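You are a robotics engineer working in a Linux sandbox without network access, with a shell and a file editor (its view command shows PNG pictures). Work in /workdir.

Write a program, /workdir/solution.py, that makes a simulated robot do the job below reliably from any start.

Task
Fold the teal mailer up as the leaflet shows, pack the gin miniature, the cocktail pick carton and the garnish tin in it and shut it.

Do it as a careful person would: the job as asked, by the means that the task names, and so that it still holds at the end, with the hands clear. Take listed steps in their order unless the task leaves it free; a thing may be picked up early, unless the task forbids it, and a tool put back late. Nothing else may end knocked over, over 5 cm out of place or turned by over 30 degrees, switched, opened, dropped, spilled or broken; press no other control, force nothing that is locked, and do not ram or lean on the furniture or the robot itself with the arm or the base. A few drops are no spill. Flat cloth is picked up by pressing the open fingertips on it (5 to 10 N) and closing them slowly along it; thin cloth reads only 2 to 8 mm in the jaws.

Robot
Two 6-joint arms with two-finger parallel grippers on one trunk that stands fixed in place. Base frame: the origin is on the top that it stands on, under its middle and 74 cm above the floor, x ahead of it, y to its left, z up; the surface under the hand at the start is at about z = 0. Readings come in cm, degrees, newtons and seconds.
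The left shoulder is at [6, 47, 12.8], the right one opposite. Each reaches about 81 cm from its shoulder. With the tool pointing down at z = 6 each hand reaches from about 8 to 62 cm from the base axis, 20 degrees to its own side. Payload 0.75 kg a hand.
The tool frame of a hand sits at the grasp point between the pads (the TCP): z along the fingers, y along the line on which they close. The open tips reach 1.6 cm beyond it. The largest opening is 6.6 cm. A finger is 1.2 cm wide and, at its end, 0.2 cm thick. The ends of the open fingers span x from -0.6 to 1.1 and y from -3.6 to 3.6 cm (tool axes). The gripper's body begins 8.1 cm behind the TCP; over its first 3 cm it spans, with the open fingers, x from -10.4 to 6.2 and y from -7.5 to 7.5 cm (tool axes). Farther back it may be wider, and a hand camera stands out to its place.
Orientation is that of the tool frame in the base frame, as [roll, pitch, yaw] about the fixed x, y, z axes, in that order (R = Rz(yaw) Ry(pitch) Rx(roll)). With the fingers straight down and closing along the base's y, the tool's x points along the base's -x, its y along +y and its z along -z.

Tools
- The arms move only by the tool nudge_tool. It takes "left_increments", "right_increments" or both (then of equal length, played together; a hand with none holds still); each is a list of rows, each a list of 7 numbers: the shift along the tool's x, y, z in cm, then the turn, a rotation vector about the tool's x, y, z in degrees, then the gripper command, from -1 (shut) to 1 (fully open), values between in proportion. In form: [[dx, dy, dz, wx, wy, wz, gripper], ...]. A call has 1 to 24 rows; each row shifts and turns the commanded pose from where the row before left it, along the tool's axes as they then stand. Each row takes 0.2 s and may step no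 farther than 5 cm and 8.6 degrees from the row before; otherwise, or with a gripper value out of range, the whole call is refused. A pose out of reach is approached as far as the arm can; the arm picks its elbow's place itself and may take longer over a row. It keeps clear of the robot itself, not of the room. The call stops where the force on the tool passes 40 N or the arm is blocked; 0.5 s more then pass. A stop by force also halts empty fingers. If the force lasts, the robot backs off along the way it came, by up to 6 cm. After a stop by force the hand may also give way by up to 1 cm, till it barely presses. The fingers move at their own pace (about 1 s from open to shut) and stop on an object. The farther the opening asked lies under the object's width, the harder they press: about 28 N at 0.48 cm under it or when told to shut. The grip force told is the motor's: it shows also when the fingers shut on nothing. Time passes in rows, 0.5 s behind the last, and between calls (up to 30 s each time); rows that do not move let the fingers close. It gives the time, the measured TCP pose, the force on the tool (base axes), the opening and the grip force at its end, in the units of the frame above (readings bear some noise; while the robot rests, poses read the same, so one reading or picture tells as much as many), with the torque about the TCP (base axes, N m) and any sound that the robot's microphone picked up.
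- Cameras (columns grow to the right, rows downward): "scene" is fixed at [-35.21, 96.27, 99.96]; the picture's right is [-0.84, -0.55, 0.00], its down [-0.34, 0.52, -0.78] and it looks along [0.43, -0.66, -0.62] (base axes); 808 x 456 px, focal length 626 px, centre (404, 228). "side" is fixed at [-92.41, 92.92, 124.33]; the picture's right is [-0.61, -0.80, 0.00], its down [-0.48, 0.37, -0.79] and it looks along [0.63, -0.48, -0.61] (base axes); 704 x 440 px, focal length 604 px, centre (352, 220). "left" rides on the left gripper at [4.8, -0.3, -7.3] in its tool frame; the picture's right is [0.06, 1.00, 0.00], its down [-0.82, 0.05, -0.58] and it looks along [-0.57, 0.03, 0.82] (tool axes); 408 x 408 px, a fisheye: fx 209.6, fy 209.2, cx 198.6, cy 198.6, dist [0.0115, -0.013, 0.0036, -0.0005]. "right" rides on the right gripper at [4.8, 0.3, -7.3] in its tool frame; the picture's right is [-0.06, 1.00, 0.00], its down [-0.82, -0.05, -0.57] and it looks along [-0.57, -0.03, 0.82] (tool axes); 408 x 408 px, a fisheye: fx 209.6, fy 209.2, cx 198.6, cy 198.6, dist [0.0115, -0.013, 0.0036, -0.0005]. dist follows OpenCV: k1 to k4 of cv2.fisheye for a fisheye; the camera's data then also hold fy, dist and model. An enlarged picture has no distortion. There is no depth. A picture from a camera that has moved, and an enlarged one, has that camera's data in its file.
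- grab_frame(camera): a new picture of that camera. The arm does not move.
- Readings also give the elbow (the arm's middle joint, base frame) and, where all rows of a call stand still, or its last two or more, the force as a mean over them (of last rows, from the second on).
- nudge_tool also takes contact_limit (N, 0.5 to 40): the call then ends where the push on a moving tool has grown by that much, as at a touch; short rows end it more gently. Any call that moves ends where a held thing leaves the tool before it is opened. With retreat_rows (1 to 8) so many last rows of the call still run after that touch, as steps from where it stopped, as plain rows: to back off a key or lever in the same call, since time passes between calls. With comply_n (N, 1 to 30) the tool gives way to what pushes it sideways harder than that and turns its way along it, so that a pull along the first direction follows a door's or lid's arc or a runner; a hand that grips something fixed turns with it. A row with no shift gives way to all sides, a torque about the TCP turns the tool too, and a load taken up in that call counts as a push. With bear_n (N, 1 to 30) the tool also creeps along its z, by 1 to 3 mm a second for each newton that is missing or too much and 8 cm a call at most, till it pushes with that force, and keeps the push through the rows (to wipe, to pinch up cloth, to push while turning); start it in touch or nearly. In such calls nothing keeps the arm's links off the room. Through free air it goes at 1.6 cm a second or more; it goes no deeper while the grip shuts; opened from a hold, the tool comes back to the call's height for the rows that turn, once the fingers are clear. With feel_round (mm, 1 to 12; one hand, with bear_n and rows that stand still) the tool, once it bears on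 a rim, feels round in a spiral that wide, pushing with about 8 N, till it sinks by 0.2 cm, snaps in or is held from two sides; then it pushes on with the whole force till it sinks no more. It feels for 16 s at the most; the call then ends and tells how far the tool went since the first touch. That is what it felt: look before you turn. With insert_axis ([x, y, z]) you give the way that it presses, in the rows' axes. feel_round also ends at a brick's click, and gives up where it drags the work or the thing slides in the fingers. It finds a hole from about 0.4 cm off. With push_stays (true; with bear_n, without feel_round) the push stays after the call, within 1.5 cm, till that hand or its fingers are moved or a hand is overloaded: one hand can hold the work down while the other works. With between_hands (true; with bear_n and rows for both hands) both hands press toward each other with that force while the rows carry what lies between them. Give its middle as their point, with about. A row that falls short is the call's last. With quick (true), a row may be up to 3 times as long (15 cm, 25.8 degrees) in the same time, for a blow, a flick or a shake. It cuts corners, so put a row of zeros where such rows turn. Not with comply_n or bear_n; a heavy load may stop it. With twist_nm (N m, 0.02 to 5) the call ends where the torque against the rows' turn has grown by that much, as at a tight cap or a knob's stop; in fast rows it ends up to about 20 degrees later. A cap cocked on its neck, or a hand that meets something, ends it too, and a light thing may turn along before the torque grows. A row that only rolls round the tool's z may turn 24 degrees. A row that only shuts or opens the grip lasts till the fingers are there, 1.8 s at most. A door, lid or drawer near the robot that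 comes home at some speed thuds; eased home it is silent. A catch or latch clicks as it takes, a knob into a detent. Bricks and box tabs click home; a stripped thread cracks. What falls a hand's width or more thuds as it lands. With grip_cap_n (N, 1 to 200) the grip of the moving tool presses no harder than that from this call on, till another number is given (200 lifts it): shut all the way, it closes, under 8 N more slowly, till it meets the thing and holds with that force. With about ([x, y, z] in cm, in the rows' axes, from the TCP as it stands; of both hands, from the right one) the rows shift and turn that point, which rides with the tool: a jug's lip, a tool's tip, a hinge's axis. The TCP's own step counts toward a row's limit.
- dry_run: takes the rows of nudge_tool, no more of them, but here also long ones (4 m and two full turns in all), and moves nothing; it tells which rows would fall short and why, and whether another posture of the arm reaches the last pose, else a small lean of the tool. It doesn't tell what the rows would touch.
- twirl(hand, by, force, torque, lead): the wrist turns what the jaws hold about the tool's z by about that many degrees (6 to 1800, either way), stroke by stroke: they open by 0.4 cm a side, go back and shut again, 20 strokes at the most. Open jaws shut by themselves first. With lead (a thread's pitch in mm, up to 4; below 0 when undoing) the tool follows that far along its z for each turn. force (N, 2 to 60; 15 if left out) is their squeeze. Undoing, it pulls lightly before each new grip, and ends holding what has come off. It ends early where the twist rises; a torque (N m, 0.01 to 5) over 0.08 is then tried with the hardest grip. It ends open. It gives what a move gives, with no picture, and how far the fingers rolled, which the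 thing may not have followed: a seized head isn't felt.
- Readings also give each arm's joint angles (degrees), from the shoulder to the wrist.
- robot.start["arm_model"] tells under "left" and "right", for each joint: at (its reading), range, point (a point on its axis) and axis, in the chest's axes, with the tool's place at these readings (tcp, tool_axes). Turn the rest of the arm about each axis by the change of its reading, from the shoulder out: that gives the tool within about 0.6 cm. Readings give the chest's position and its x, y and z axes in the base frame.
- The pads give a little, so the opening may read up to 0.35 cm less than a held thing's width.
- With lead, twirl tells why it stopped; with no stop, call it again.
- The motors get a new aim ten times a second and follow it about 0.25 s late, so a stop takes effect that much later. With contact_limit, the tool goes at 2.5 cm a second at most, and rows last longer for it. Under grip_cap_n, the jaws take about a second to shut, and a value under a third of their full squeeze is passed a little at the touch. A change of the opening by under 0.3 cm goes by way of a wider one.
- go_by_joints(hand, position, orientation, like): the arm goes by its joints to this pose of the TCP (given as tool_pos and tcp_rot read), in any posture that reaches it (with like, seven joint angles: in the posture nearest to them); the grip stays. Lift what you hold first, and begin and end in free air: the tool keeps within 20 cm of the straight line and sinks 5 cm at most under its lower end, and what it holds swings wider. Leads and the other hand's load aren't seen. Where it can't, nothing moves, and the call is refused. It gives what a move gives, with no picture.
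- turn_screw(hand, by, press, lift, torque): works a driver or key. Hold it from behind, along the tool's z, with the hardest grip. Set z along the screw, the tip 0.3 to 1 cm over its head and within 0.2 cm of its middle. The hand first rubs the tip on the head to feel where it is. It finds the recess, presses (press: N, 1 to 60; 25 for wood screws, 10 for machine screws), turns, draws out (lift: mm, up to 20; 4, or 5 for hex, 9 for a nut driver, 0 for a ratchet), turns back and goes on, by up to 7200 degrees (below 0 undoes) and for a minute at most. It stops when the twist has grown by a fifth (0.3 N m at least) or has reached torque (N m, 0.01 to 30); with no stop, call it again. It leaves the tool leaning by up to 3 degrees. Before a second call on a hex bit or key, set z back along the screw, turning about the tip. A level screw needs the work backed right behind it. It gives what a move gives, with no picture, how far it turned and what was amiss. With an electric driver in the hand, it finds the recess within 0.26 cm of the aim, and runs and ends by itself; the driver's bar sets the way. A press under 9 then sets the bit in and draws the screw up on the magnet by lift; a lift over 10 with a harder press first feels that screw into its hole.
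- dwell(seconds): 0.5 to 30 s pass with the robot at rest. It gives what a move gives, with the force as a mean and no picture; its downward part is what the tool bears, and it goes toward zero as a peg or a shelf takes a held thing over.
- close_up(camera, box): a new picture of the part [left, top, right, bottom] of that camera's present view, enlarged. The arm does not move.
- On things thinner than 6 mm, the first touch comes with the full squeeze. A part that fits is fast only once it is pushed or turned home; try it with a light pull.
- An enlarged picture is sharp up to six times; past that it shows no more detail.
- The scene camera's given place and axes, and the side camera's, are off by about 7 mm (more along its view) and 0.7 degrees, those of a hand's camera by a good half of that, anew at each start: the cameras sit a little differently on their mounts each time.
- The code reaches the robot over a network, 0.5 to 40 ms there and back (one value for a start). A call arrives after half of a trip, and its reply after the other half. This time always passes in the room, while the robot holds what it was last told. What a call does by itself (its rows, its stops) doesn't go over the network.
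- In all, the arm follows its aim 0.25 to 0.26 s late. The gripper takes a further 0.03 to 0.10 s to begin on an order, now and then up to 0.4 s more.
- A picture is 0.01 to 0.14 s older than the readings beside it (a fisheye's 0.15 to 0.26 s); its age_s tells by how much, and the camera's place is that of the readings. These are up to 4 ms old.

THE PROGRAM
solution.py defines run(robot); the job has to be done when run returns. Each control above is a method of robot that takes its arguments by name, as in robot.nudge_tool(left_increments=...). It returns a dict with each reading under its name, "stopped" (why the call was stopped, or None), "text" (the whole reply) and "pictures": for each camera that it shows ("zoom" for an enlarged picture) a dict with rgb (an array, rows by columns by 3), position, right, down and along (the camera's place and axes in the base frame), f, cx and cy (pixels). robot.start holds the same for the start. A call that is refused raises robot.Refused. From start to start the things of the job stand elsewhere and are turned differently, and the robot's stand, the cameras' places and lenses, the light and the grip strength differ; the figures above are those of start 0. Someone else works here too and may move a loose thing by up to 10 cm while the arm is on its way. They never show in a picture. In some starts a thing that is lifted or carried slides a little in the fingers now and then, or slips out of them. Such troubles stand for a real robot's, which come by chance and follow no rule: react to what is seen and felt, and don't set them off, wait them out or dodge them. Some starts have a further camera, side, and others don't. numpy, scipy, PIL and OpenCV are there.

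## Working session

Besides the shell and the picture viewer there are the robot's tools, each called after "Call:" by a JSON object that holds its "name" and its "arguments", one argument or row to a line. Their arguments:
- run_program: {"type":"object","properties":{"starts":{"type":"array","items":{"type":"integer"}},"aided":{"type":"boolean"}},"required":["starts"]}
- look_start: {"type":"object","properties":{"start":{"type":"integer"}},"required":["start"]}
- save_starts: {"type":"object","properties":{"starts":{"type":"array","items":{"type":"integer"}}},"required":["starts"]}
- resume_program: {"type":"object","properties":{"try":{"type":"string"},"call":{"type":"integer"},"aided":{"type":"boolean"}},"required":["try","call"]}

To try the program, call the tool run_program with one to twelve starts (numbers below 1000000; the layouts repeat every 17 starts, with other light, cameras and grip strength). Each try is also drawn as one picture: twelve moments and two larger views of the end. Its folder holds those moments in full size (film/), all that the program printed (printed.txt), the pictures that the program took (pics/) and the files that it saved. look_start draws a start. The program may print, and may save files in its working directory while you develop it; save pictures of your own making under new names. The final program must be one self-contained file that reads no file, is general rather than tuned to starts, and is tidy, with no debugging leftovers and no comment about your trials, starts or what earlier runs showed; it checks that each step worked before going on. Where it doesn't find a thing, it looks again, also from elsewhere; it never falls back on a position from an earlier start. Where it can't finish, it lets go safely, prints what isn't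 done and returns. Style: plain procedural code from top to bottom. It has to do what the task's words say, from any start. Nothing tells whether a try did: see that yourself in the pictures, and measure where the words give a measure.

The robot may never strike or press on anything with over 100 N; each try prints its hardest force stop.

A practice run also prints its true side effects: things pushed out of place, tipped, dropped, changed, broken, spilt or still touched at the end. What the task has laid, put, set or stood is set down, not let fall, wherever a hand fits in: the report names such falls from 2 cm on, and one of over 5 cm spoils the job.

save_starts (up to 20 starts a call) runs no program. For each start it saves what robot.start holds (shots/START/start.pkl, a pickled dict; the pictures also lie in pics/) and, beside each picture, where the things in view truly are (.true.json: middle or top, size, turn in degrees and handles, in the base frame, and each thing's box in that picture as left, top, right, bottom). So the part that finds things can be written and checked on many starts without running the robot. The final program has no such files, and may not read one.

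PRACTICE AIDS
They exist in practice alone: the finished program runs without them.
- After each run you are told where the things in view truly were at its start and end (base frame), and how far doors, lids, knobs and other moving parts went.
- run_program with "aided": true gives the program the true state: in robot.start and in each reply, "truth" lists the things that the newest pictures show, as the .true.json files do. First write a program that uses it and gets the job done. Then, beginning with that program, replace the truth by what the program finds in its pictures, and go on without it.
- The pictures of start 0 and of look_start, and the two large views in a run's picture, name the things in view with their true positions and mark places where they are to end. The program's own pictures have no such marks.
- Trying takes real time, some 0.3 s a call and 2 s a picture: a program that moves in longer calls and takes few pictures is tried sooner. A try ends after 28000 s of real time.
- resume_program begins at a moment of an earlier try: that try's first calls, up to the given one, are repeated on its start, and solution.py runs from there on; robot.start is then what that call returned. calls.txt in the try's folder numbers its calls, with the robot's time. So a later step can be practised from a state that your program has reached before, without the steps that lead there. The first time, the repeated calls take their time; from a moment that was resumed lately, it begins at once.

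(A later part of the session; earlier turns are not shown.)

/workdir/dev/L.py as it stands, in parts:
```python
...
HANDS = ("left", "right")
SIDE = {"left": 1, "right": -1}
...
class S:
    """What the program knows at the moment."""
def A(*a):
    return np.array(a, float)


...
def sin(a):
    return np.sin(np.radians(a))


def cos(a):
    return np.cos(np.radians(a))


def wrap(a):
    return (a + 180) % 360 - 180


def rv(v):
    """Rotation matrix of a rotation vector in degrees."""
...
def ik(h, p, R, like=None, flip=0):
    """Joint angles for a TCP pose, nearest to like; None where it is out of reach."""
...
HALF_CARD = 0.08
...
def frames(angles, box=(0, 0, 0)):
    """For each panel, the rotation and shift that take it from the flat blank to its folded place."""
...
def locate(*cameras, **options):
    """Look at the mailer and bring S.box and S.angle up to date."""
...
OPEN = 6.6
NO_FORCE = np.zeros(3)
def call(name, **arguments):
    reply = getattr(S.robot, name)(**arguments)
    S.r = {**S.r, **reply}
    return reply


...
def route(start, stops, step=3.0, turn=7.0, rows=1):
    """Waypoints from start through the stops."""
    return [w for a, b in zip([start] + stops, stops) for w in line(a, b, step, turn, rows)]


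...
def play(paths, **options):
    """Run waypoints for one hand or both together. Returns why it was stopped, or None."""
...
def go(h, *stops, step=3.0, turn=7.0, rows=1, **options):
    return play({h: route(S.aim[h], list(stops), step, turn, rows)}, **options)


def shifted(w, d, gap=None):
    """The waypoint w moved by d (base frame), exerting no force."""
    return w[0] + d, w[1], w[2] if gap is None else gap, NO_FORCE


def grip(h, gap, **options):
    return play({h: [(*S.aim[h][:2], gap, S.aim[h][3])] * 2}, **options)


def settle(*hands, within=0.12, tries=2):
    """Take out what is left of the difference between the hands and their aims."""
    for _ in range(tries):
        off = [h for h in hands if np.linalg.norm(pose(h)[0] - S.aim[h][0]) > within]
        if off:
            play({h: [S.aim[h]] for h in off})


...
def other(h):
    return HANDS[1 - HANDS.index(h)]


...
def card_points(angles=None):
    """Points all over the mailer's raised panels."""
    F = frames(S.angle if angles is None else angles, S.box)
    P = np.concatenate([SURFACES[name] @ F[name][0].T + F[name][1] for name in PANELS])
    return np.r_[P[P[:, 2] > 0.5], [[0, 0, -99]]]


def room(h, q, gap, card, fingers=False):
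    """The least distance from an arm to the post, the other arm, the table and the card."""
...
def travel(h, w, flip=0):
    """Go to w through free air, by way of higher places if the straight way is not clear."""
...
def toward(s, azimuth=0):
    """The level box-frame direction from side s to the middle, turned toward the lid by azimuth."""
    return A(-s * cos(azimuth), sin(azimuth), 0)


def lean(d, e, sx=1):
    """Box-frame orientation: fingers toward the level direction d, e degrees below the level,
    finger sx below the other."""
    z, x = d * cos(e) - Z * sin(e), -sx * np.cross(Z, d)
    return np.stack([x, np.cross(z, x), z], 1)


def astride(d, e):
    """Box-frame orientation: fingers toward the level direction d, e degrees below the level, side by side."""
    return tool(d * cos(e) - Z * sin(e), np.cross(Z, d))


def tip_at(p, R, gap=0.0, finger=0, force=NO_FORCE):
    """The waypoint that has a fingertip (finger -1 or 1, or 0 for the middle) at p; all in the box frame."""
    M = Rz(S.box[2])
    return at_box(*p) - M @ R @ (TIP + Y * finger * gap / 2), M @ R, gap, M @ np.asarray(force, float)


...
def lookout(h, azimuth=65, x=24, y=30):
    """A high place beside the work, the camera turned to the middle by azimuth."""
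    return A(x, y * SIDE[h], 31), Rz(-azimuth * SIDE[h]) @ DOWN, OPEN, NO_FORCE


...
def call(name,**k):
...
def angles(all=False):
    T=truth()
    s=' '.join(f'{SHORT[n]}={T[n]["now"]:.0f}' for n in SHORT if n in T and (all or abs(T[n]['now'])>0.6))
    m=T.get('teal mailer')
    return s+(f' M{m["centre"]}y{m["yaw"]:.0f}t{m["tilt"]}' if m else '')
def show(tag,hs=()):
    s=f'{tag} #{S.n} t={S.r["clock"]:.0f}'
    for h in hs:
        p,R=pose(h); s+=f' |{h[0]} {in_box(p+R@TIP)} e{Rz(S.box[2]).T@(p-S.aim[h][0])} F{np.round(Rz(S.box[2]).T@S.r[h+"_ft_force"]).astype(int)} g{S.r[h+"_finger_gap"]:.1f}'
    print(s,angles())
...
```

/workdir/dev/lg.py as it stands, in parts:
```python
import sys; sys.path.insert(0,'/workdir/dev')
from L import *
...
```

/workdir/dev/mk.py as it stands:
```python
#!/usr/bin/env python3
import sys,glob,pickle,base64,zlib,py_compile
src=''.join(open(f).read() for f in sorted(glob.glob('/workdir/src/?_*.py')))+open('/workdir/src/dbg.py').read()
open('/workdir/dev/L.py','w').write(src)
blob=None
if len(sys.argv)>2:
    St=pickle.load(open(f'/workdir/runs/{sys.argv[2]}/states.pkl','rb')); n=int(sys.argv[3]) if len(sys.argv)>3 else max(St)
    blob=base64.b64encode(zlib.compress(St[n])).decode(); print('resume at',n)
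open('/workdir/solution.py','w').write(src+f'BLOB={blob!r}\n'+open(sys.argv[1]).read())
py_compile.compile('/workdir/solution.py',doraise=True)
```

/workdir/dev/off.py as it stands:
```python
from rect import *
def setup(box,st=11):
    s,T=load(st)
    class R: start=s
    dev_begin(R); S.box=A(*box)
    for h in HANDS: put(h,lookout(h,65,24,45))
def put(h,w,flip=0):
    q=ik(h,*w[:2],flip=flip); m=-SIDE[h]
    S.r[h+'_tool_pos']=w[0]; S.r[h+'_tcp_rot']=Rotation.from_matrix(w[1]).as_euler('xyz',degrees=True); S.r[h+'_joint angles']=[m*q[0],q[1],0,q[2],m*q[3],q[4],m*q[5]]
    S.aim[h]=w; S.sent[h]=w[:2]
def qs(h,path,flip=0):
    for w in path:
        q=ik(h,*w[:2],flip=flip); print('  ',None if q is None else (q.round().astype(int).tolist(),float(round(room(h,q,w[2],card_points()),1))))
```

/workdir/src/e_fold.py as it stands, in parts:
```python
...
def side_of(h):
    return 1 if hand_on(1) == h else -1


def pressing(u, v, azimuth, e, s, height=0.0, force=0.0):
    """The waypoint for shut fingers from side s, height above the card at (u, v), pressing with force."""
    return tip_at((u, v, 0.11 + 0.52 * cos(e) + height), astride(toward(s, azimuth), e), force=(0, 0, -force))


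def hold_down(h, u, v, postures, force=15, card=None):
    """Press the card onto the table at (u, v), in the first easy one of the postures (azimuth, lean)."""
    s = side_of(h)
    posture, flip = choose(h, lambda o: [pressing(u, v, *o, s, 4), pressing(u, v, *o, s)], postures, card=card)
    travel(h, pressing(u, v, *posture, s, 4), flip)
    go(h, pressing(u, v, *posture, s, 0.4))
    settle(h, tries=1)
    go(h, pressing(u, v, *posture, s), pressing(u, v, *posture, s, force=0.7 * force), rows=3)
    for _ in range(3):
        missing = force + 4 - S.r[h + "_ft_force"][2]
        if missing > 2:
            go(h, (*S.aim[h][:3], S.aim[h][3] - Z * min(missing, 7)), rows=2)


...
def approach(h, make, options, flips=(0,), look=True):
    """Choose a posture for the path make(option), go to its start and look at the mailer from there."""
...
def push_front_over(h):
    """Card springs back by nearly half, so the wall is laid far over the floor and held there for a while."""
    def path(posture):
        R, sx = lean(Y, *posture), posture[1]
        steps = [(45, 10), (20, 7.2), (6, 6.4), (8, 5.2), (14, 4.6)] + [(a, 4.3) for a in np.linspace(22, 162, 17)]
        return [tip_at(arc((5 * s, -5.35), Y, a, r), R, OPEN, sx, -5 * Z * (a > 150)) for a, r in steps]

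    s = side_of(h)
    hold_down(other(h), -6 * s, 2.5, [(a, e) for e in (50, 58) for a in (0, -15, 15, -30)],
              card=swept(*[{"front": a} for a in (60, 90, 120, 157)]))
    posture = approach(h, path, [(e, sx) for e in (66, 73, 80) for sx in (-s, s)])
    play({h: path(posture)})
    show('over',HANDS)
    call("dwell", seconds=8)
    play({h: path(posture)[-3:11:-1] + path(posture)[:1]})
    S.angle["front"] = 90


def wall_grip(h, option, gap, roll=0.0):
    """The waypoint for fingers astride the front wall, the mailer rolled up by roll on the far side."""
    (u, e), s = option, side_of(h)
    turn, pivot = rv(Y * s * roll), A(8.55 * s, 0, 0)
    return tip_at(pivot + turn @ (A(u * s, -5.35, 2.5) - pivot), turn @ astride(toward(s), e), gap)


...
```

View /workdir/runs/030_start6/film.png

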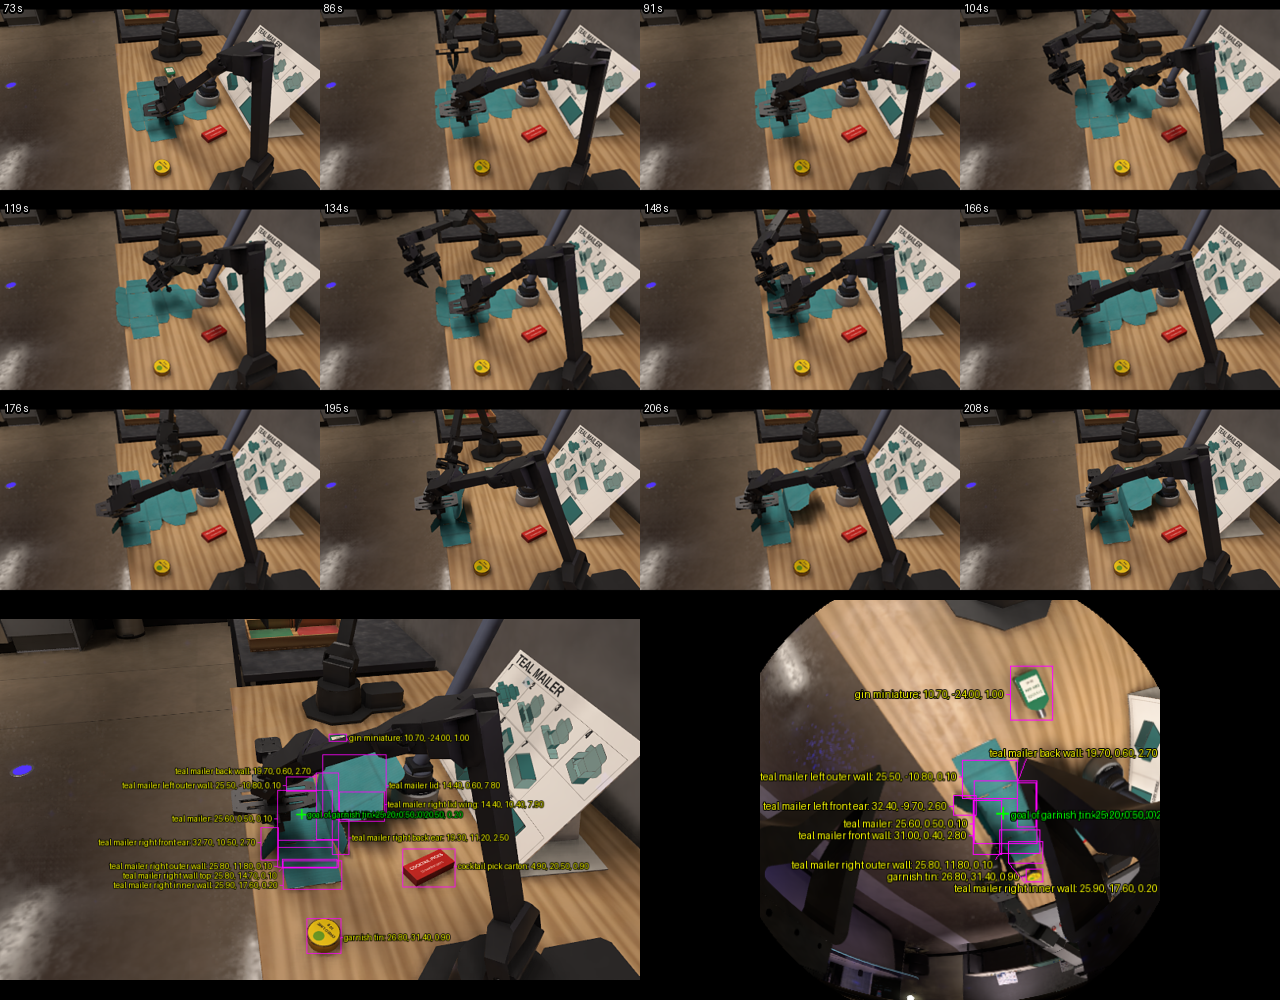

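```bash
cd /workdir; python3 - <<'E'
s=open('src/e_fold.py').read()
s=s.replace("""    go(h, pressing(u, v, *posture, s), pressing(u, v, *posture, s, force=0.7 * force), rows=3)
    for _ in range(3):
        missing = force + 4 - S.r[h + "_ft_force"][2]
        if missing > 2:
            go(h, (*S.aim[h][:3], S.aim[h][3] - Z * min(missing, 7)), rows=2)
""","""    go(h, pressing(u, v, *posture, s), rows=3)
    bear_down(h, force)
""")
s=s.replace('''def hold_down(''','''def bear_down(h, force):
    go(h, (*S.aim[h][:3], -0.7 * force * Z), rows=3)
    for _ in range(3):
        missing = force + 4 - S.r[h + "_ft_force"][2]
        if missing > 2:
            go(h, (*S.aim[h][:3], S.aim[h][3] - Z * min(missing, 7)), rows=2)


def hold_down(''')
a=s.index("def wall_grip")
s=s[:a]+'''def wall_grip(h, gap=0.0, roll=0.0):
    """The waypoint for fingers astride the front wall, the mailer rolled up by roll on the far side."""
    s = side_of(h)
    turn, pivot = rv(Y * s * roll), A(8.55 * s, 0, 0)
    return tip_at(pivot + turn @ (A(4.5 * s, -5.35, 2.5) - pivot), turn @ astride(toward(s), 62), gap)


def take_front_wall(h):
    travel(h, shifted(wall_grip(h, 3), Z * 5))
    play({h: [S.aim[h]]})
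    locate(h)
    go(h, shifted(wall_grip(h, 3), Z * 4), wall_grip(h, 3))
    settle(h, tries=1)
    grip(h, 0)


def carry(h, goal):
    """Slide the mailer to the goal by the front wall that the hand holds."""
    start, turn, path = S.box, wrap(goal[2] - S.box[2]), []
    n = int(max(np.linalg.norm((goal - start)[:2]) / 1.5, abs(turn) / 4, 2))
    for k in np.arange(1, n + 1) / n:
        S.box = start + A(*(goal - start)[:2], turn) * k
        path.append(shifted(wall_grip(h), Z * 0.3 * (k < 1)))
    play({h: path})


def release(h, gap=3.0, back=5.0):
    """Stop pressing, open the fingers and draw them straight back."""
    if S.aim[h][3].any():
        go(h, shifted(S.aim[h], 0), rows=2)
    grip(h, gap)
    go(h, shifted(S.aim[h], -back * S.aim[h][1][:, 2]))


def wing_grip(h, back, lid, wing, roll, gap, depth=2.2, force=NO_FORCE):
    """The waypoint for fingers that reach over the lid wing on the hand's side toward its crease."""
    s = side_of(h)
    R, t = frames({"back": back, "lid": lid, ("wing", s): wing})["wing", s]
    turn, pivot = rv(Y * -s * roll), A(-8.55 * s, 0, 0)
    return tip_at(pivot + turn @ (R @ A(s * (7.7 + depth), 17, HALF_CARD) + t - pivot),
                  turn @ R @ lean(toward(s), 0, -SIDE[h]), gap, force=force)


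def fold_back(h):
    """With the other hand on the front wall: tilt the blank, take a lid wing, and lead the back wall over by it."""
    g = other(h)
    play({g: [wall_grip(g, 0, roll) for roll in (3, 6, 9, 12, 15)]})
    travel(h, wing_grip(h, 0, 0, 15, 15, 5, 7.5), 1)
    settle(h)
    go(h, wing_grip(h, 0, 0, 15, 15, 5), step=1.5)
    settle(h, tries=1)
    grip(h, 0)
    show('gripped',HANDS)
    steps = np.linspace(0, 1, 8)
    play({g: [wall_grip(g, 0, 15 * (1 - k)) for k in steps],
          h: [wing_grip(h, 20 * k, 10 * k, 15 + 5 * k, 15 * (1 - k), 0) for k in steps]})
    bear_down(g, 12)
    show('level',HANDS)
    keys = np.array([(20, 10, 20), (60, 0, 12), (90, -20, 0), (120, -50, 0), (164, -86, 0)])
    poses = [[np.interp(b, keys[:, 0], k) for k in keys.T] for b in np.linspace(20, 164, 24)]
    play({h: [wing_grip(h, *angles, 0, 0, force=-Z * np.interp(angles[0], [120, 164], [0, 8])) for angles in poses]})
    show('over',HANDS)
    call("dwell", seconds=10)
    show('held',HANDS)
    play({h: [wing_grip(h, *angles, 0, 0) for angles in np.linspace(poses[-1], (102, -42, 0), 12)]})
    S.angle.update({"back": 92, "lid": -44, ("back ear", 1): -30, ("back ear", -1): -30})
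    release(h)
    show('released',HANDS)


def fold_ear(h, wall):
    """Sweep an ear round with shut fingers until it lies nearly against its wall, so that it springs back to square."""
    s, end = side_of(h), 1 if wall == "back" else -1
    name = (wall + " ear", s)

    def path(posture):
        e, first, last = posture

        def at(a, r=4.0, back=0.0):
            R = astride(toward(s, end * np.interp(a, [0, 130], [first, last])), e)
            along, ahead = A(s * cos(a), -end * sin(a), 0), A(-s * sin(a), -end * cos(a), 0)
            return tip_at(A(s * 8.33, end * 5.35, 1.4) + along * r - ahead * 0.5 - back * R[:, 2], R)

        a = min(S.angle.get(name, 0), 40) - 30
        return ([at(a, 4.5, 8), at(a, 4.5, 4), at(a, 4.5)] + [at(b) for b in np.linspace(a + 10, 170, 20)]
                + [at(b) for b in (160, 145, 130, 115, 100, 85)] + [at(75, 4, 2), at(70, 4, 7)])

    posture = approach(h, path, [(e, first, last) for e in (62, 55, 70) for last in (50, 35, 65) for first in (0, -20, 20)])
    print(posture)
    play({h: path(posture)[:23]})
    show('ear',HANDS)
    call("dwell", seconds=6)
    play({h: path(posture)[23:]})
    S.angle[name] = 90


def flap_path(h, sx, stops):
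    """Waypoints from rows (which finger: 1 outer, -1 inner; its tip's u and z; lean; opening) for the side flap."""
    s = side_of(h)
    return [tip_at((s * u, 0, z), lean(toward(s), e, sx), gap, finger * sx) for finger, u, z, e, gap in stops]


def raise_side(h):
    """Tilt the mailer, put the lower finger under the side flap and bend the flap up and over."""
    s, g = side_of(h), other(h)

    def path(posture):
        e, sx = posture
        return flap_path(h, sx, [(1, 22.5, 6, e, OPEN), (1, 21.5, 1.5, e, OPEN), (1, 18.3, 1.5, e, OPEN)]
                         + [(1, 8.58 + 9.3 * cos(a), 9.3 * sin(a), e, OPEN) for a in np.arange(15, 91, 7.5)]
                         + [(1, 8.3 + 3.7 * cos(a), 5.6 + 3.7 * sin(a), e, OPEN) for a in np.arange(100, 171, 10)])

    posture = approach(h, path, [(e, sx) for e in (58, 64, 70) for sx in (s, -s)])
    print(posture)
    play({g: [wall_grip(g, 0, roll) for roll in (0, 3, 6, 9)]})
    play({h: path(posture)[:3]})
    show('under',HANDS)
    play({g: [wall_grip(g, 0, roll) for roll in (6, 3, 0)], h: path(posture)[3:6]})
    bear_down(g, 12)
    show('level',HANDS)
    play({h: path(posture)[6:14]}); show('up',HANDS)
    play({h: path(posture)[14:]}); show('over',HANDS)
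    call("dwell", seconds=2)
    play({h: flap_path(h, posture[1], [(1, u, z, posture[0], OPEN) for u, z in ((6, 8.5), (9, 10), (13, 11), (17, 11), (20, 11))])})
    S.angle.update({("outer", s): 48, ("top", s): 15, ("inner", s): 15})


def roll_inner_wall(h):
    """The outer finger stands the outer wall up while the inner one turns the inner wall down and pinches it home."""
    s = side_of(h)

    def path(posture):
        e, sx = posture
        return flap_path(h, sx, [(-1, 17.5, 12, e, 5.4), (-1, 17.5, 8, e, 5.4), (-1, 14, 8, e, 5.4), (-1, 11, 8.6, e, 5.4),
                                 (-1, 8.5, 8.8, e, 5.4), (-1, 6.5, 8.5, e, 5.4), (-1, 5.2, 7.6, e, 5.2), (-1, 4.6, 6.6, e, 5),
                                 (-1, 4.5, 5.6, 72, 4.8), (-1, 4.6, 4.6, 79, 4.5), (-1, 5, 3.6, 86, 4), (-1, 5.6, 2.8, 90, 3.3),
                                 (-1, 6.5, 2.2, 90, 2.4), (-1, 7.3, 2, 90, 1.5), (-1, 8.3, 2, 90, 0), (-1, 8.3, 2, 90, 0)])

    posture = approach(h, path, [(e, sx) for e in (62, 68) for sx in (s, -s)])
    print(posture)
    P=path(posture)
    for i in range(0,16,2):
        play({h: route(S.aim[h],P[i:i+2],rows=2)}); show('roll',[h])
    release(h, 2.5)
    S.angle.update({("outer", s): 90, ("top", s): 90, ("inner", s): 90})
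'''
s=s.replace('''    S.angle["front"] = 90
''','''    S.angle.update({"front": 92, ("front ear", 1): -30, ("front ear", -1): -30})
''')
open('src/e_fold.py','w').write(s)
E
cat > dev/e19.py <<'E'
def main():
    S.angle.update({("front ear", 1): -40, ("front ear", -1): -40})
    fold_back('right')
    travel('right',lookout('right')); 
    go('left',wall_grip('left'),rows=2)
    carry('left',A(26,0,90)); bear_down('left',12)
    show('carried',HANDS)
    for w in ('front','back'):
        fold_ear('right',w); show(w); print(S.box,{k:round(v) for k,v in S.angle.items()})
    take_front_wall('right'); bear_down('right',12); release('left'); show('swap',HANDS)
    for w in ('front','back'):
        fold_ear('left',w); show(w)
    raise_side('left'); show('raised'); call('grab_frame',camera='scene')
    roll_inner_wall('left'); show('rolled')
    call('grab_frame',camera='scene'); call('grab_frame',camera='left')
E
python3 dev/mk.py dev/e19.py 030_start6 93 && python3 dev/mock.py 6
```

```text
resume at 93
(55, -20, 35)
   !! 125 {'right': ('LIMIT/SING', array([ 61.,  13., 122., -13.,  12.,  17.]))}
   !! 127 {'right': ('LIMIT/SING', array([ 54.,   8., 127.,  50.,  16., -63.]))}
[26.  0. 90.] {'front': 92, ('front ear', 1): -40, ('front ear', -1): 90, 'back': 92, 'lid': -44, ('back ear', 1): -30, ('back ear', -1): -30}
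(55, 0, 35)
[26.  0. 90.] {'front': 92, ('front ear', 1): -40, ('front ear', -1): 90, 'back': 92, 'lid': -44, ('back ear', 1): -30, ('back ear', -1): 90}
(55, -20, 35)
   !! 150 {'left': ('LIMIT/SING', array([-64.,  19., 116.,  24.,  10., -29.]))}
   !! 152 {'left': ('LIMIT/SING', array([-56.,  10., 127., -49.,  11.,  65.]))}
(55, 0, 35)
(58, -1)
   !! 163 {'left': ('LIMIT/SING', array([-42.,  -0., 138., -47.,  29., 178.]))}
(62, -1)
mock ok t= 159 calls 188
```

```bash
cd /workdir/dev; cat > /tmp/o1.py <<'E'
import sys; sys.path.insert(0,'/workdir/dev')
from off import *
for box in ((26,0,90),(23,0,90)):
  setup(box); S.angle={'front':92,'back':92,'lid':-44}
  put('left',wall_grip('left')); h='right'; s=-1
  print(box,'holder',ik('left',*wall_grip('left')[:2]).round())
  for end in (-1,1):
    card=card_points()
    for e in (55,62,70,78):
      out=[]
      for az in (-40,-20,0,20,35,50,65):
        res=[]
        for a in (-60,30,90,168):
          R=astride(toward(s,end*az),e); along,ahead=A(s*cos(a),-end*sin(a),0),A(-s*sin(a),-end*cos(a),0)
          w=tip_at(A(s*8.33,end*5.35,1.4)+along*4-ahead*.5,R); q=ik(h,*w[:2]); res.append((q[4],room(h,q,0,card)))
        out.append(f'{az}: q4 {min(r[0] for r in res):.0f} r '+'/'.join(f'{r[1]:.1f}' for r in (res[0],res[2],res[3])))
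      print(' ',end,e,' | '.join(out))
E
python3 /tmp/o1.py
```

```text
(26, 0, 90) holder [-52.  21. 103. -29.  37.  58.]
  -1 55 -40: q4 57 r 4.7/2.6/0.4 | -20: q4 42 r 4.7/3.4/0.4 | 0: q4 27 r 4.7/2.6/0.4 | 20: q4 11 r 4.3/0.5/0.4 | 35: q4 7 r 3.5/-0.1/0.4 | 50: q4 15 r 3.2/-0.2/0.4 | 65: q4 26 r 3.4/0.2/-0.1
  -1 62 -40: q4 55 r 4.6/2.9/-0.5 | -20: q4 43 r 4.4/3.6/-1.0 | 0: q4 30 r 4.5/2.4/-1.3 | 20: q4 21 r 4.4/1.2/-1.3 | 35: q4 18 r 3.7/0.8/-1.1 | 50: q4 22 r 3.4/0.9/-0.8 | 65: q4 30 r 3.3/-0.0/-0.4
  -1 70 -40: q4 55 r 2.8/3.3/-1.0 | -20: q4 46 r 2.4/2.7/-2.2 | 0: q4 37 r 2.6/1.8/-3.1 | 20: q4 32 r 3.4/1.5/-3.1 | 35: q4 30 r 4.0/1.7/-2.5 | 50: q4 32 r 3.6/2.2/-1.7 | 65: q4 37 r 3.4/0.5/-0.7
  -1 78 -40: q4 56 r 1.4/3.6/-0.7 | -20: q4 51 r 0.7/1.9/-2.5 | 0: q4 46 r 1.1/0.3/-4.0 | 20: q4 43 r 2.5/-0.2/-4.0 | 35: q4 42 r 3.9/0.2/-3.0 | 50: q4 43 r 3.9/1.1/-1.7 | 65: q4 45 r 3.5/1.7/-0.3
  1 55 -40: q4 14 r 1.4/-2.2/-2.2 | -20: q4 5 r 1.3/-1.5/-1.3 | 0: q4 15 r 1.4/0.9/-1.9 | 20: q4 31 r 1.7/3.5/-0.5 | 35: q4 42 r 1.7/2.7/1.1 | 50: q4 53 r 1.7/1.5/1.1 | 65: q4 62 r 1.7/1.0/-0.0
  1 62 -40: q4 20 r 0.4/-1.2/-1.3 | -20: q4 16 r 0.1/-0.8/-1.4 | 0: q4 20 r 0.2/0.5/-1.7 | 20: q4 32 r 0.6/2.7/-0.4 | 35: q4 41 r 0.8/3.3/1.0 | 50: q4 51 r 0.6/2.1/2.1 | 65: q4 59 r 0.6/1.4/1.1
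  1 70 -40: q4 30 r -0.5/-0.1/-1.6 | -20: q4 28 r -0.9/-0.1/-1.8 | 0: q4 30 r -1.1/0.5/-1.4 | 20: q4 37 r -0.6/2.0/-0.4 | 35: q4 43 r -0.4/3.5/0.7 | 50: q4 50 r -1.1/2.8/1.9 | 65: q4 56 r -1.2/2.0/1.4
  1 78 -40: q4 40 r -1.7/1.0/-1.1 | -20: q4 39 r -1.5/0.5/-1.2 | 0: q4 40 r -1.6/0.8/-0.8 | 20: q4 43 r -1.7/1.5/-0.5 | 35: q4 47 r -1.8/2.6/0.4 | 50: q4 51 r -1.8/3.0/1.1 | 65: q4 55 r -2.5/2.5/0.4
(23, 0, 90) holder [-56.  19. 107. -28.  34.  55.]
  -1 55 -40: q4 54 r 4.7/2.6/0.4 | -20: q4 39 r 4.7/3.4/0.4 | 0: q4 23 r 4.7/2.6/0.4 | 20: q4 9 r 4.3/0.5/0.4 | 35: q4 7 r 3.5/-0.1/0.4 | 50: q4 16 r 3.2/-0.2/0.4 | 65: q4 28 r 3.4/0.2/-0.1
  -1 62 -40: q4 52 r 4.6/2.9/-0.5 | -20: q4 40 r 4.4/3.6/-1.0 | 0: q4 27 r 4.5/2.4/-1.3 | 20: q4 19 r 4.4/1.2/-1.3 | 35: q4 17 r 3.7/0.8/-1.1 | 50: q4 23 r 3.4/0.9/-0.8 | 65: q4 31 r 3.3/-0.0/-0.4
  -1 70 -40: q4 52 r 2.8/3.3/-1.0 | -20: q4 43 r 2.4/2.7/-2.2 | 0: q4 35 r 2.6/1.8/-3.1 | 20: q4 30 r 3.4/1.5/-3.1 | 35: q4 29 r 4.0/1.7/-2.5 | 50: q4 32 r 3.6/2.2/-1.7 | 65: q4 37 r 3.4/0.5/-0.7
  -1 78 -40: q4 54 r 1.4/3.6/-0.7 | -20: q4 48 r 0.7/1.9/-2.5 | 0: q4 44 r 1.1/0.3/-4.0 | 20: q4 41 r 2.5/-0.2/-4.0 | 35: q4 41 r 3.9/0.2/-3.0 | 50: q4 42 r 3.9/1.1/-1.7 | 65: q4 45 r 3.5/1.7/-0.3
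  1 55 -40: q4 17 r 1.4/-2.2/-2.2 | -20: q4 4 r 1.3/-1.5/-1.3 | 0: q4 11 r 1.4/0.9/-1.9 | 20: q4 28 r 1.7/3.5/-0.5 | 35: q4 39 r 1.7/2.7/1.1 | 50: q4 50 r 1.7/1.5/1.1 | 65: q4 59 r 1.7/1.0/-0.0
  1 62 -40: q4 21 r 0.4/-1.2/-1.3 | -20: q4 15 r 0.1/-0.8/-1.4 | 0: q4 18 r 0.2/0.5/-1.7 | 20: q4 29 r 0.6/2.7/-0.4 | 35: q4 38 r 0.8/3.3/1.0 | 50: q4 48 r 0.6/2.1/2.1 | 65: q4 56 r 0.6/1.4/1.1
  1 70 -40: q4 30 r -0.5/-0.1/-1.6 | -20: q4 27 r -0.9/-0.1/-1.8 | 0: q4 29 r -1.1/0.5/-1.4 | 20: q4 34 r -0.6/2.0/-0.4 | 35: q4 41 r -0.4/3.5/0.7 | 50: q4 47 r -1.1/2.8/1.9 | 65: q4 54 r -1.2/2.0/1.4
  1 78 -40: q4 40 r -1.7/1.0/-1.1 | -20: q4 39 r -1.5/0.5/-1.2 | 0: q4 39 r -1.6/0.8/-0.8 | 20: q4 42 r -1.7/1.5/-0.5 | 35: q4 45 r -1.8/2.6/0.4 | 50: q4 49 r -1.8/3.0/1.1 | 65: q4 53 r -2.5/2.5/0.4
```

```bash
cd /workdir; python3 - <<'E'
s=open('src/e_fold.py').read()
a=s.index("def fold_ear"); b=s.index("def flap_path")
s=s[:a]+'''def round_ear(s, end, a, r, z):
    """The place for a finger that pushes the front (end -1) or back (1) ear to the angle a, r from its crease."""
    return A(s * 8.33, end * 5.35, z) + r * A(s * cos(a), -end * sin(a), 0) + 0.5 * A(s * sin(a), end * cos(a), 0)


def fold_front_ear(h):
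    """Sweep the ear round with one finger and pinch it against the wall, so that it springs back to square."""
    s = side_of(h)
    R = astride(toward(s), 56)

    def at(a, r=3.7, z=2.2, gap=OPEN):
        return tip_at(round_ear(s, -1, a, r, z), R, gap, 1 if R[1, 1] > 0 else -1)

    start = min(S.angle["front ear", s], 40) - 45
    approach(h, lambda _: [at(start, 4, 8)], [None])
    play({h: [at(start, 4, 5), at(start, 4)] + [at(a) for a in np.linspace(start + 12, 135, 18)]})
    show('swept',HANDS)
    play({h: [tip_at((4.6 * s, -5.75 + gap / 2, 2.2), R, gap) for gap in (4.5, 3.5, 2.5)]
          + [tip_at((4.6 * s, -5.0, 2.2), R, 1.1)] * 4})
    show('pinched',HANDS)
    call("dwell", seconds=3)
    play({h: [at(a, gap=gap) for a, gap in ((160, 2.5), (145, 4), (130, 5), (115, 6), (100, 6), (85, 6))] + [at(80, z=7)]})
    S.angle["front ear", s] = 90


def fold_back_ear(h):
    """Sweep the ear round with shut fingers until it lies nearly against the wall. A low push spares the wall's fold."""
    s = side_of(h)

    def path(posture):
        e, first, last = posture

        def at(a, r=4.0, back=0.0):
            R = astride(toward(s, np.interp(a, [0, 140], [first, last])), e)
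            return tip_at(round_ear(s, 1, a, r, 1.5) - back * R[:, 2], R)

        a = min(S.angle["back ear", s], 40) - 30
        return ([at(a, 4.5, 8), at(a, 4.5, 4), at(a, 4.5)] + [at(b) for b in np.linspace(a + 10, 168, 20)]
                + [at(b) for b in (160, 145, 130, 115, 100, 85)] + [at(75, 4, 2), at(70, 4, 7)])

    posture = approach(h, path, [(e, first, last) for e in (57, 62) for last in (60, 50) for first in (15, 0)])
    print(posture)
    play({h: path(posture)[:23]})
    show('ear',HANDS)
    call("dwell", seconds=6)
    play({h: path(posture)[23:]})
    S.angle["back ear", s] = 90


'''+s[b:]
s=s.replace("turn @ astride(toward(s), 62), gap)","turn @ astride(toward(s), 56), gap)")
open('src/e_fold.py','w').write(s)
s=open('dev/e19.py').read()
s=s.replace("""    for w in ('front','back'):
        fold_ear('right',w); show(w); print(S.box,{k:round(v) for k,v in S.angle.items()})""","""    fold_front_ear('right'); show('fe'); fold_back_ear('right'); show('be'); print(S.box,{k:round(v) for k,v in S.angle.items()})""")
s=s.replace("""    for w in ('front','back'):
        fold_ear('left',w); show(w)""","""    fold_front_ear('left'); show('fe'); fold_back_ear('left'); show('be')""")
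s=s.replace("    fold_back('right')","    release('left',3,4); take_front_wall('left')\n    fold_back('right')")
open('dev/e19.py','w').write(s)
E
python3 dev/mk.py dev/e19.py 030_start6 93 && python3 dev/mock.py 6
```

```text
resume at 93
(62, 15, 50)
[26.  0. 90.] {'front': 92, ('front ear', 1): -40, ('front ear', -1): 90, 'back': 92, 'lid': -44, ('back ear', 1): -30, ('back ear', -1): 90}
(62, 15, 50)
(58, 1)
(62, 1)
mock ok t= 163 calls 198
```

Call:
{"name": "resume_program", "arguments": {
  "try": "030_start6",
  "call": 93,
  "aided": true
}}

```text
start 6: the program ran to its end; ended at 330 s after 97 calls; force stops 3, the hardest at 48 N; side effects: kit box front is still touched; kit box right inner is still touched; picture: runs/031_start6/film.png
truly, at the start (base frame, cm): teal mailer middle [23.4, 2.9, 0.1], turned 109.0 degrees; gin miniature middle [10.7, -24.0, 1.0], turned 2.0 degrees; teal mailer inside top [23.0, 2.7, 0.2], turned 109.0 degrees; cocktail pick carton middle [4.9, 20.5, 0.9], turned -161.0 degrees; garnish tin middle [26.8, 31.4, 0.9], turned -58.0 degrees; teal mailer left outer wall middle [27.0, -7.8, 0.1], turned to -0.0 degrees (shut 90.0, open 0.0); teal mailer left front ear middle [34.2, -4.7, 0.1], turned to -0.0 degrees (shut 90.0, open 0.0); teal mailer front wall middle [30.9, 5.4, 0.1], turned to 0.0 degrees (shut 90.0, open 0.0); teal mailer left wall top middle [27.9, -10.6, 0.1], turned to 0.0 degrees (shut 90.0, open 0.0); teal mailer left inner wall middle [28.8, -13.4, 0.1], turned to 0.0 degrees (shut 90.0, open 0.0); teal mailer left back ear middle [19.3, -9.8, 0.1], turned to 0.0 degrees (shut 90.0, open 0.0); teal mailer back wall middle [15.7, 0.3, 0.1], turned to -0.0 degrees (shut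 90.0, open 0.0); teal mailer right front ear middle [27.4, 15.5, 0.1], turned to -0.0 degrees (shut 90.0, open 0.0); teal mailer right outer wall middle [19.7, 13.6, 0.1], turned to -0.0 degrees (shut 90.0, open 0.0); teal mailer left lid wing middle [11.2, -11.6, 0.1], turned to 0.0 degrees (shut 90.0, open 0.0); teal mailer lid middle [8.2, -2.3, 0.1], turned to -0.0 degrees (shut 90.0, open 0.0)
truly, at the end (base frame, cm): teal mailer middle [28.6, -0.7, 0.5], turned 90.0 degrees; gin miniature middle [10.7, -24.0, 1.0], turned 2.0 degrees; teal mailer inside top [28.2, -0.7, 0.7], turned 90.0 degrees; cocktail pick carton middle [4.9, 20.5, 0.9], turned -161.0 degrees; garnish tin middle [26.8, 31.4, 0.9], turned -58.0 degrees; teal mailer right inner wall middle [29.2, 9.1, 8.1], turned to 1.6 degrees (shut 90.0, open 0.0); teal mailer left front ear middle [34.3, -11.3, 2.7], turned to -11.5 degrees (shut 90.0, open 0.0); teal mailer front wall middle [33.8, -0.6, 2.8], turned to 98.2 degrees (shut 90.0, open 0.0); teal mailer right wall top middle [29.0, 10.3, 5.5], turned to 51.8 degrees (shut 90.0, open 0.0); teal mailer left outer wall middle [28.7, -12.0, 0.6], turned to 0.6 degrees (shut 90.0, open 0.0); teal mailer right outer wall middle [28.8, 9.2, 3.0], turned to 61.9 degrees (shut 90.0, open 0.0); teal mailer left wall top middle [28.7, -14.9, 0.6], turned to 1.2 degrees (shut 90.0, open 0.0); teal mailer right front ear middle [35.5, 9.2, 2.8], turned to -48.6 degrees (shut 90.0, open 0.0); teal mailer left inner wall middle [28.7, -17.8, 0.7], turned to 1.2 degrees (shut 90.0, open 0.0); teal mailer left back ear middle [20.8, -11.4, 0.5], turned to -1.1 degrees (shut 90.0, open 0.0); teal mailer right back ear middle [20.7, 10.0, 0.6], turned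 to 0.2 degrees (shut 90.0, open 0.0)
truly, parts that move: teal mailer left outer wall turns from 90 (shut) to 0 (open) degrees: -0 at the start, -0 to 5.5 on the way, 0.6 at the end; teal mailer left front ear turns from 90 (shut) to 0 (open) degrees: -0 at the start, -41.8 to 3.1 on the way, -11.5 at the end; teal mailer front wall turns from 90 (shut) to 0 (open) degrees: 0 at the start, 0 to 147.2 on the way, 98.2 at the end; teal mailer left wall top turns from 90 (shut) to 0 (open) degrees: 0 at the start, -0.1 to 1.8 on the way, 1.2 at the end; teal mailer left inner wall turns from 90 (shut) to 0 (open) degrees: 0 at the start, 0 to 1.5 on the way, 1.2 at the end; teal mailer left back ear turns from 90 (shut) to 0 (open) degrees: 0 at the start, -2.5 to 0.6 on the way, -1.1 at the end; teal mailer back wall turns from 90 (shut) to 0 (open) degrees: -0 at the start, -113.8 to 9.2 on the way, -0.5 at the end; teal mailer right front ear turns from 90 (shut) to 0 (open) degrees: -0 at the start, -90.6 to 6.2 on the way, -48.6 at the end
 [-4.74 -5.13  2.24] e[-0.23  0.21 -0.26] F[ 3 -2 17] g0.1 F=102 lfe=-12 lbe=-2 lo=1 lt=1 li=1 rfe=-72 rbe=-1 ro=86 rt=11 ri=8 M[27.1, 1.2, 1.2]y87t12
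over #172 t=312 |l [1.52 0.07 8.47] e[-0.33  0.07  0.47] F[ 3  1 12] g6.6 |r [-4.75 -5.1   2.26] e[-0.23  0.24 -0.24] F[ 1  0 18] g0.1 F=100 B=-26 lfe=-12 lbe=-2 lo=1 lt=1 li=1 rfe=-80 ro=89 rt=84 ri=8 M[27.0, 1.2, 0.9]y87t9
raised #174 t=316 F=101 B=-30 lfe=-12 lbe=-2 lo=1 lt=1 li=1 rfe=-45 ro=48 rt=46 ri=2 M[27.0, 1.2, 1.0]y87t10
(62, 1)
roll #179 t=319 |l [20.01  0.16  6.78] e[0.12 0.16 0.05] F[ 0 -2  4] g5.4 F=101 lfe=-12 lbe=-2 lo=1 lt=1 li=1 rfe=-45 rbe=-1 ro=48 rt=46 ri=2 M[27.0, 1.2, 1.1]y87t10
roll #180 t=321 |l [13.41 -0.22  7.27] e[ 0.01 -0.22 -0.06] F[ 6  4 -1] g5.4 F=101 lfe=-12 lbe=-2 lo=1 lt=1 li=1 rfe=-45 rbe=-1 ro=74 rt=50 ri=2 M[27.0, 1.2, 1.1]y87t11
roll #181 t=322 |l [ 8.94 -0.04  7.18] e[ 0.05 -0.04 -0.04] F[7 3 2] g5.4 F=101 B=-32 lfe=-12 lo=1 lt=1 li=1 rfe=-65 rbe=-1 ro=85 rt=70 ri=6 M[27.0, 1.1, 1.1]y87t11
roll #182 t=323 |l [ 7.88 -0.45  5.44] e[ 1.04 -0.45  0.03] F[31  7 15] g5.2 F=101 B=-23 lfe=-12 lo=1 lt=1 li=1 rfe=-91 rbe=-1 ro=91 rt=80 ri=7 M[27.4, 0.5, 0.8]y89t8
  STOP 183 stopped in row 4 (left hand): the force on the tool passed its limit at 40 N (the readings are from after the stop); the commanded pose is now the measured one
   183 stops so far: 1, the hardest at 40 N
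roll #183 t=324 |l [ 7.4  -0.56  5.31] e[0. 0. 0.] F[-9 -3  3] g6.4 F=99 B=-20 lfe=-12 lo=1 lt=1 li=1 rfe=-80 rbe=-1 ro=89 rt=84 ri=8 M[27.6, 0.2, 0.7]y90t7
roll #184 t=326 |l [ 7.22 -0.43  5.61] e[ 0.04 -0.39  2.82] F[26  9 28] g4.2 F=99 lfe=-12 lo=1 lt=1 li=1 rfe=-87 ro=90 rt=85 ri=6 M[28.2, -0.3, 0.1]y92t0
  STOP 185 stopped in row 3 (left hand): the force on the tool passed its limit at 48 N (the readings are from after the stop); the commanded pose is now the measured one
   185 stops so far: 2, the hardest at 48 N
roll #185 t=327 |l [ 7.54 -0.57  5.74] e[0. 0. 0.] F[10  2  5] g5.5 F=99 B=-4 lfe=-12 lo=1 lt=1 li=1 rfe=-88 ro=90 rt=83 ri=7 M[28.3, -0.5, 0.2]y92t1
  STOP 186 stopped in row 3 (left hand): the force on the tool passed its limit at 48 N (the readings are from after the stop); the commanded pose is now the measured one
   186 stops so far: 3, the hardest at 48 N
roll #186 t=328 |l [ 7.52 -0.8   5.86] e[0. 0. 0.] F[0 0 7] g1.3 F=96 lfe=-12 lt=1 li=1 rfe=-73 ro=88 rt=82 ri=7 M[28.5, -0.9, 0.1]y93t0
rolled #188 t=330 F=98 lfe=-12 lbe=-1 lt=1 li=1 rfe=-49 ro=62 rt=52 ri=2 M[28.6, -0.7, 0.5]y90t5
```

```bash
cd /workdir; head -c 3300 runs/031_start6/printed.txt; ls runs/031_start6/pics | grep png
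```

```text
gripped #108 t=183 |l [ 5.26 -5.25  3.88] e[-0.01  0.1   0.41] F[-3 -3 -2] g0.1 |r [-9.01 17.    5.49] e[ 0.02 -0.    0.1 ] F[ 7 -4  0] g0.1 F=90 B=-1 L=1 lfe=-42 lw=14 rfe=-42 ro=13 rt=1 ri=1 M[32.0, 0.7, 2.4]y89t14
level #111 t=188 |l [ 4.53 -5.28  2.4 ] e[ 0.03  0.07 -0.1 ] F[ 2  2 16] g0.1 |r [-9.75 15.39  5.65] e[ 0.02 -0.08 -0.06] F[-3  3  4] g0.1 F=93 B=9 L=19 lfe=-42 lw=19 rfe=-42 ro=1 rt=1 ri=1 M[32.0, 0.4, 0.3]y89t3
over #112 t=193 |l [ 6.07 -6.34  0.26] e[ 1.51 -1.01 -2.21] F[ -2 -12   2] g0.1 |r [-9.57  2.61  7.03] e[ 0.33  1.08 -0.64] F[6 6 7] g0.1 F=147 B=-111 lo=1 lw=-1 rfe=-42 rbe=-1 rt=1 M[35.7, 1.5, 2.0]y93t54
held #113 t=203 |l [ 5.98 -6.3   0.32] e[ 1.43 -0.97 -2.16] F[ -1 -10   3] g0.1 |r [-9.63  2.4   6.85] e[ 0.27  0.88 -0.83] F[4 3 4] g0.1 F=147 B=-114 lo=1 lw=-1 rfe=-42 rbe=-1 rt=1 M[35.7, 1.5, 2.0]y93t54
released #116 t=208 |l [ 5.95 -6.3   0.37] e[ 1.4  -0.97 -2.11] F[ 2 -9  4] g0.1 |r [-14.69   7.55  10.7 ] e[ 0.21  0.19 -0.08] F[ 2 -3 -6] g3.0 F=146 B=-62 lfe=-42 lo=1 lw=4 rfe=-42 rbe=-1 rt=1 ri=1 M[35.6, 1.5, 2.2]y92t55
carried #123 t=220 |l [ 4.57 -5.18  2.36] e[ 0.07  0.17 -0.14] F[ 2  1 14] g0.1 |r [-30.17   2.17  29.12] e[ 0.16  0.01 -0.29] F[0 0 2] g6.6 F=110 B=-63 lfe=-42 lo=1 rfe=-42 rbe=-1 rt=1 ri=1 M[26.8, 0.9, 1.9]y89t20
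swept #127 t=228 |l [ 3.22 -4.68  2.28] e[ 0.13  0.58 -0.22] F[ 6  5 18] g0.3 |r [-6.86 -7.01  2.25] e[-0.8  -1.3   0.05] F[-11   0   4] g6.5 F=113 B=-52 lfe=3 rfe=-42 rbe=-1 rt=1 ri=1 M[25.8, 2.1, 1.6]y77t17
pinched #128 t=230 |l [ 3.17 -4.81  2.32] e[ 0.09  0.46 -0.18] F[ 3  2 15] g0.3 |r [-4.52 -5.02  1.97] e[ 0.09 -0.02 -0.22] F[-6  3  0] g1.1 F=113 B=-53 lfe=-10 rfe=-42 rbe=-1 rt=1 ri=1 M[26.0, 2.0, 1.7]y77t17
fe #130 t=236 F=108 B=-55 lfe=-10 rfe=-42 rbe=-1 rt=1 ri=1 M[26.3, 1.1, 1.7]y86t18
(62, 15, 50)
ear #134 t=244 |l [ 4.33 -5.96  2.25] e[ 0.63 -0.69 -0.24] F[ 5 -2 14] g0.1 |r [-4.57  3.81  1.52] e[-0.05 -0.22  0.02] F[ 6 -5 -2] g0.0 F=98 B=-21 L=68 lfe=-11 lbe=-2 lw=4 rfe=-42 rt=1 M[27.6, 1.2, 0.7]y91t7
be #136 t=253 F=102 B=-32 lfe=-11 lbe=-2 lw=4 rfe=-42 rt=1 M[27.5, 1.2, 1.1]y91t11
[26.04  0.87 89.23] {'front': 98, ('front ear', 1): -42, ('front ear', -1): 90, 'back': 92, 'lid': -44, ('back ear', 1): -30, ('back ear', -1): 90}
swap #147 t=263 |l [ 6.54 -5.01  6.7 ] e[0.05 0.22 0.05] F[-6 -4 -2] g3.0 |r [-4.7  -5.53  2.36] e[-0.2  -0.17 -0.14] F[ 3 -7 15] g0.1 F=104 B=-37 lfe=-11 lbe=-2 rfe=-42 rbe=-1 rt=1 ri=1 M[26.9, 1.2, 1.2]y88t12
swept #151 t=270 |l [ 6.41 -6.43  2.41] e[ 0.34 -0.72  0.21] F[9 0 3] g6.5 |r [-4.79 -4.58  2.32] e[-0.18  0.76 -0.17] F[-4  2 18] g0.3 F=106 B=-35 lfe=-11 lbe=-2 rfe=6 rbe=-1 rt=1 ri=1 M[25.1, 0.1, 1.2]y100t11
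pinched #152 t=272 |l [ 4.49 -4.85  2.19] e[-0.11  0.15 -0.  ] F[5 5 0] g1.1 |r [-4.76 -4.68  2.3 ] e[-0.15  0.66 -0.19] F[-1  1 14] g0.2 F=106 B=-36 lfe=-11 lbe=-2 rfe=-7 rbe=-1 rt=1 ri=1 M[25.3, 0.4, 1.2]y98t12
fe #154 t=278 F=103 B=-39 lfe=-11 lbe=-2 rfe=-7 rbe=-1 rt=1 ri=1 M[25.7, 1.2, 1.3]y90t13
(62, 15, 50)
ear #158 t=286 |l [4.67 3.77 1.61] e[ 0.14 -0.27  0.11] F[-6 -5 -1] g0.0 |r [-5.13 -4.81  2.29] e[-0.4   0.01 -0.21] F[-3 -2 14] g0.1 F=97 B=-20 L=68 lfe=-12 rfe=-8 rbe=-1 rt=1 rw=1 M[26.8, 1.2, 0.7]y86t7
be #160 t=295 F=100 B=-30 lfe=-12 lbe=-2 rfe=-8 rbe=-1 rt=1 ri=1 M[26.8, 1.3, 1.0]y86t10
(58, 1)
under #165 t=303 |l [15.5123_left.png
156_right.png
164_right.png
171_right.png
183_left.png
191_left.png
198_left.png
211_scene.png
214_left.png
225_scene.png
226_left.png
```

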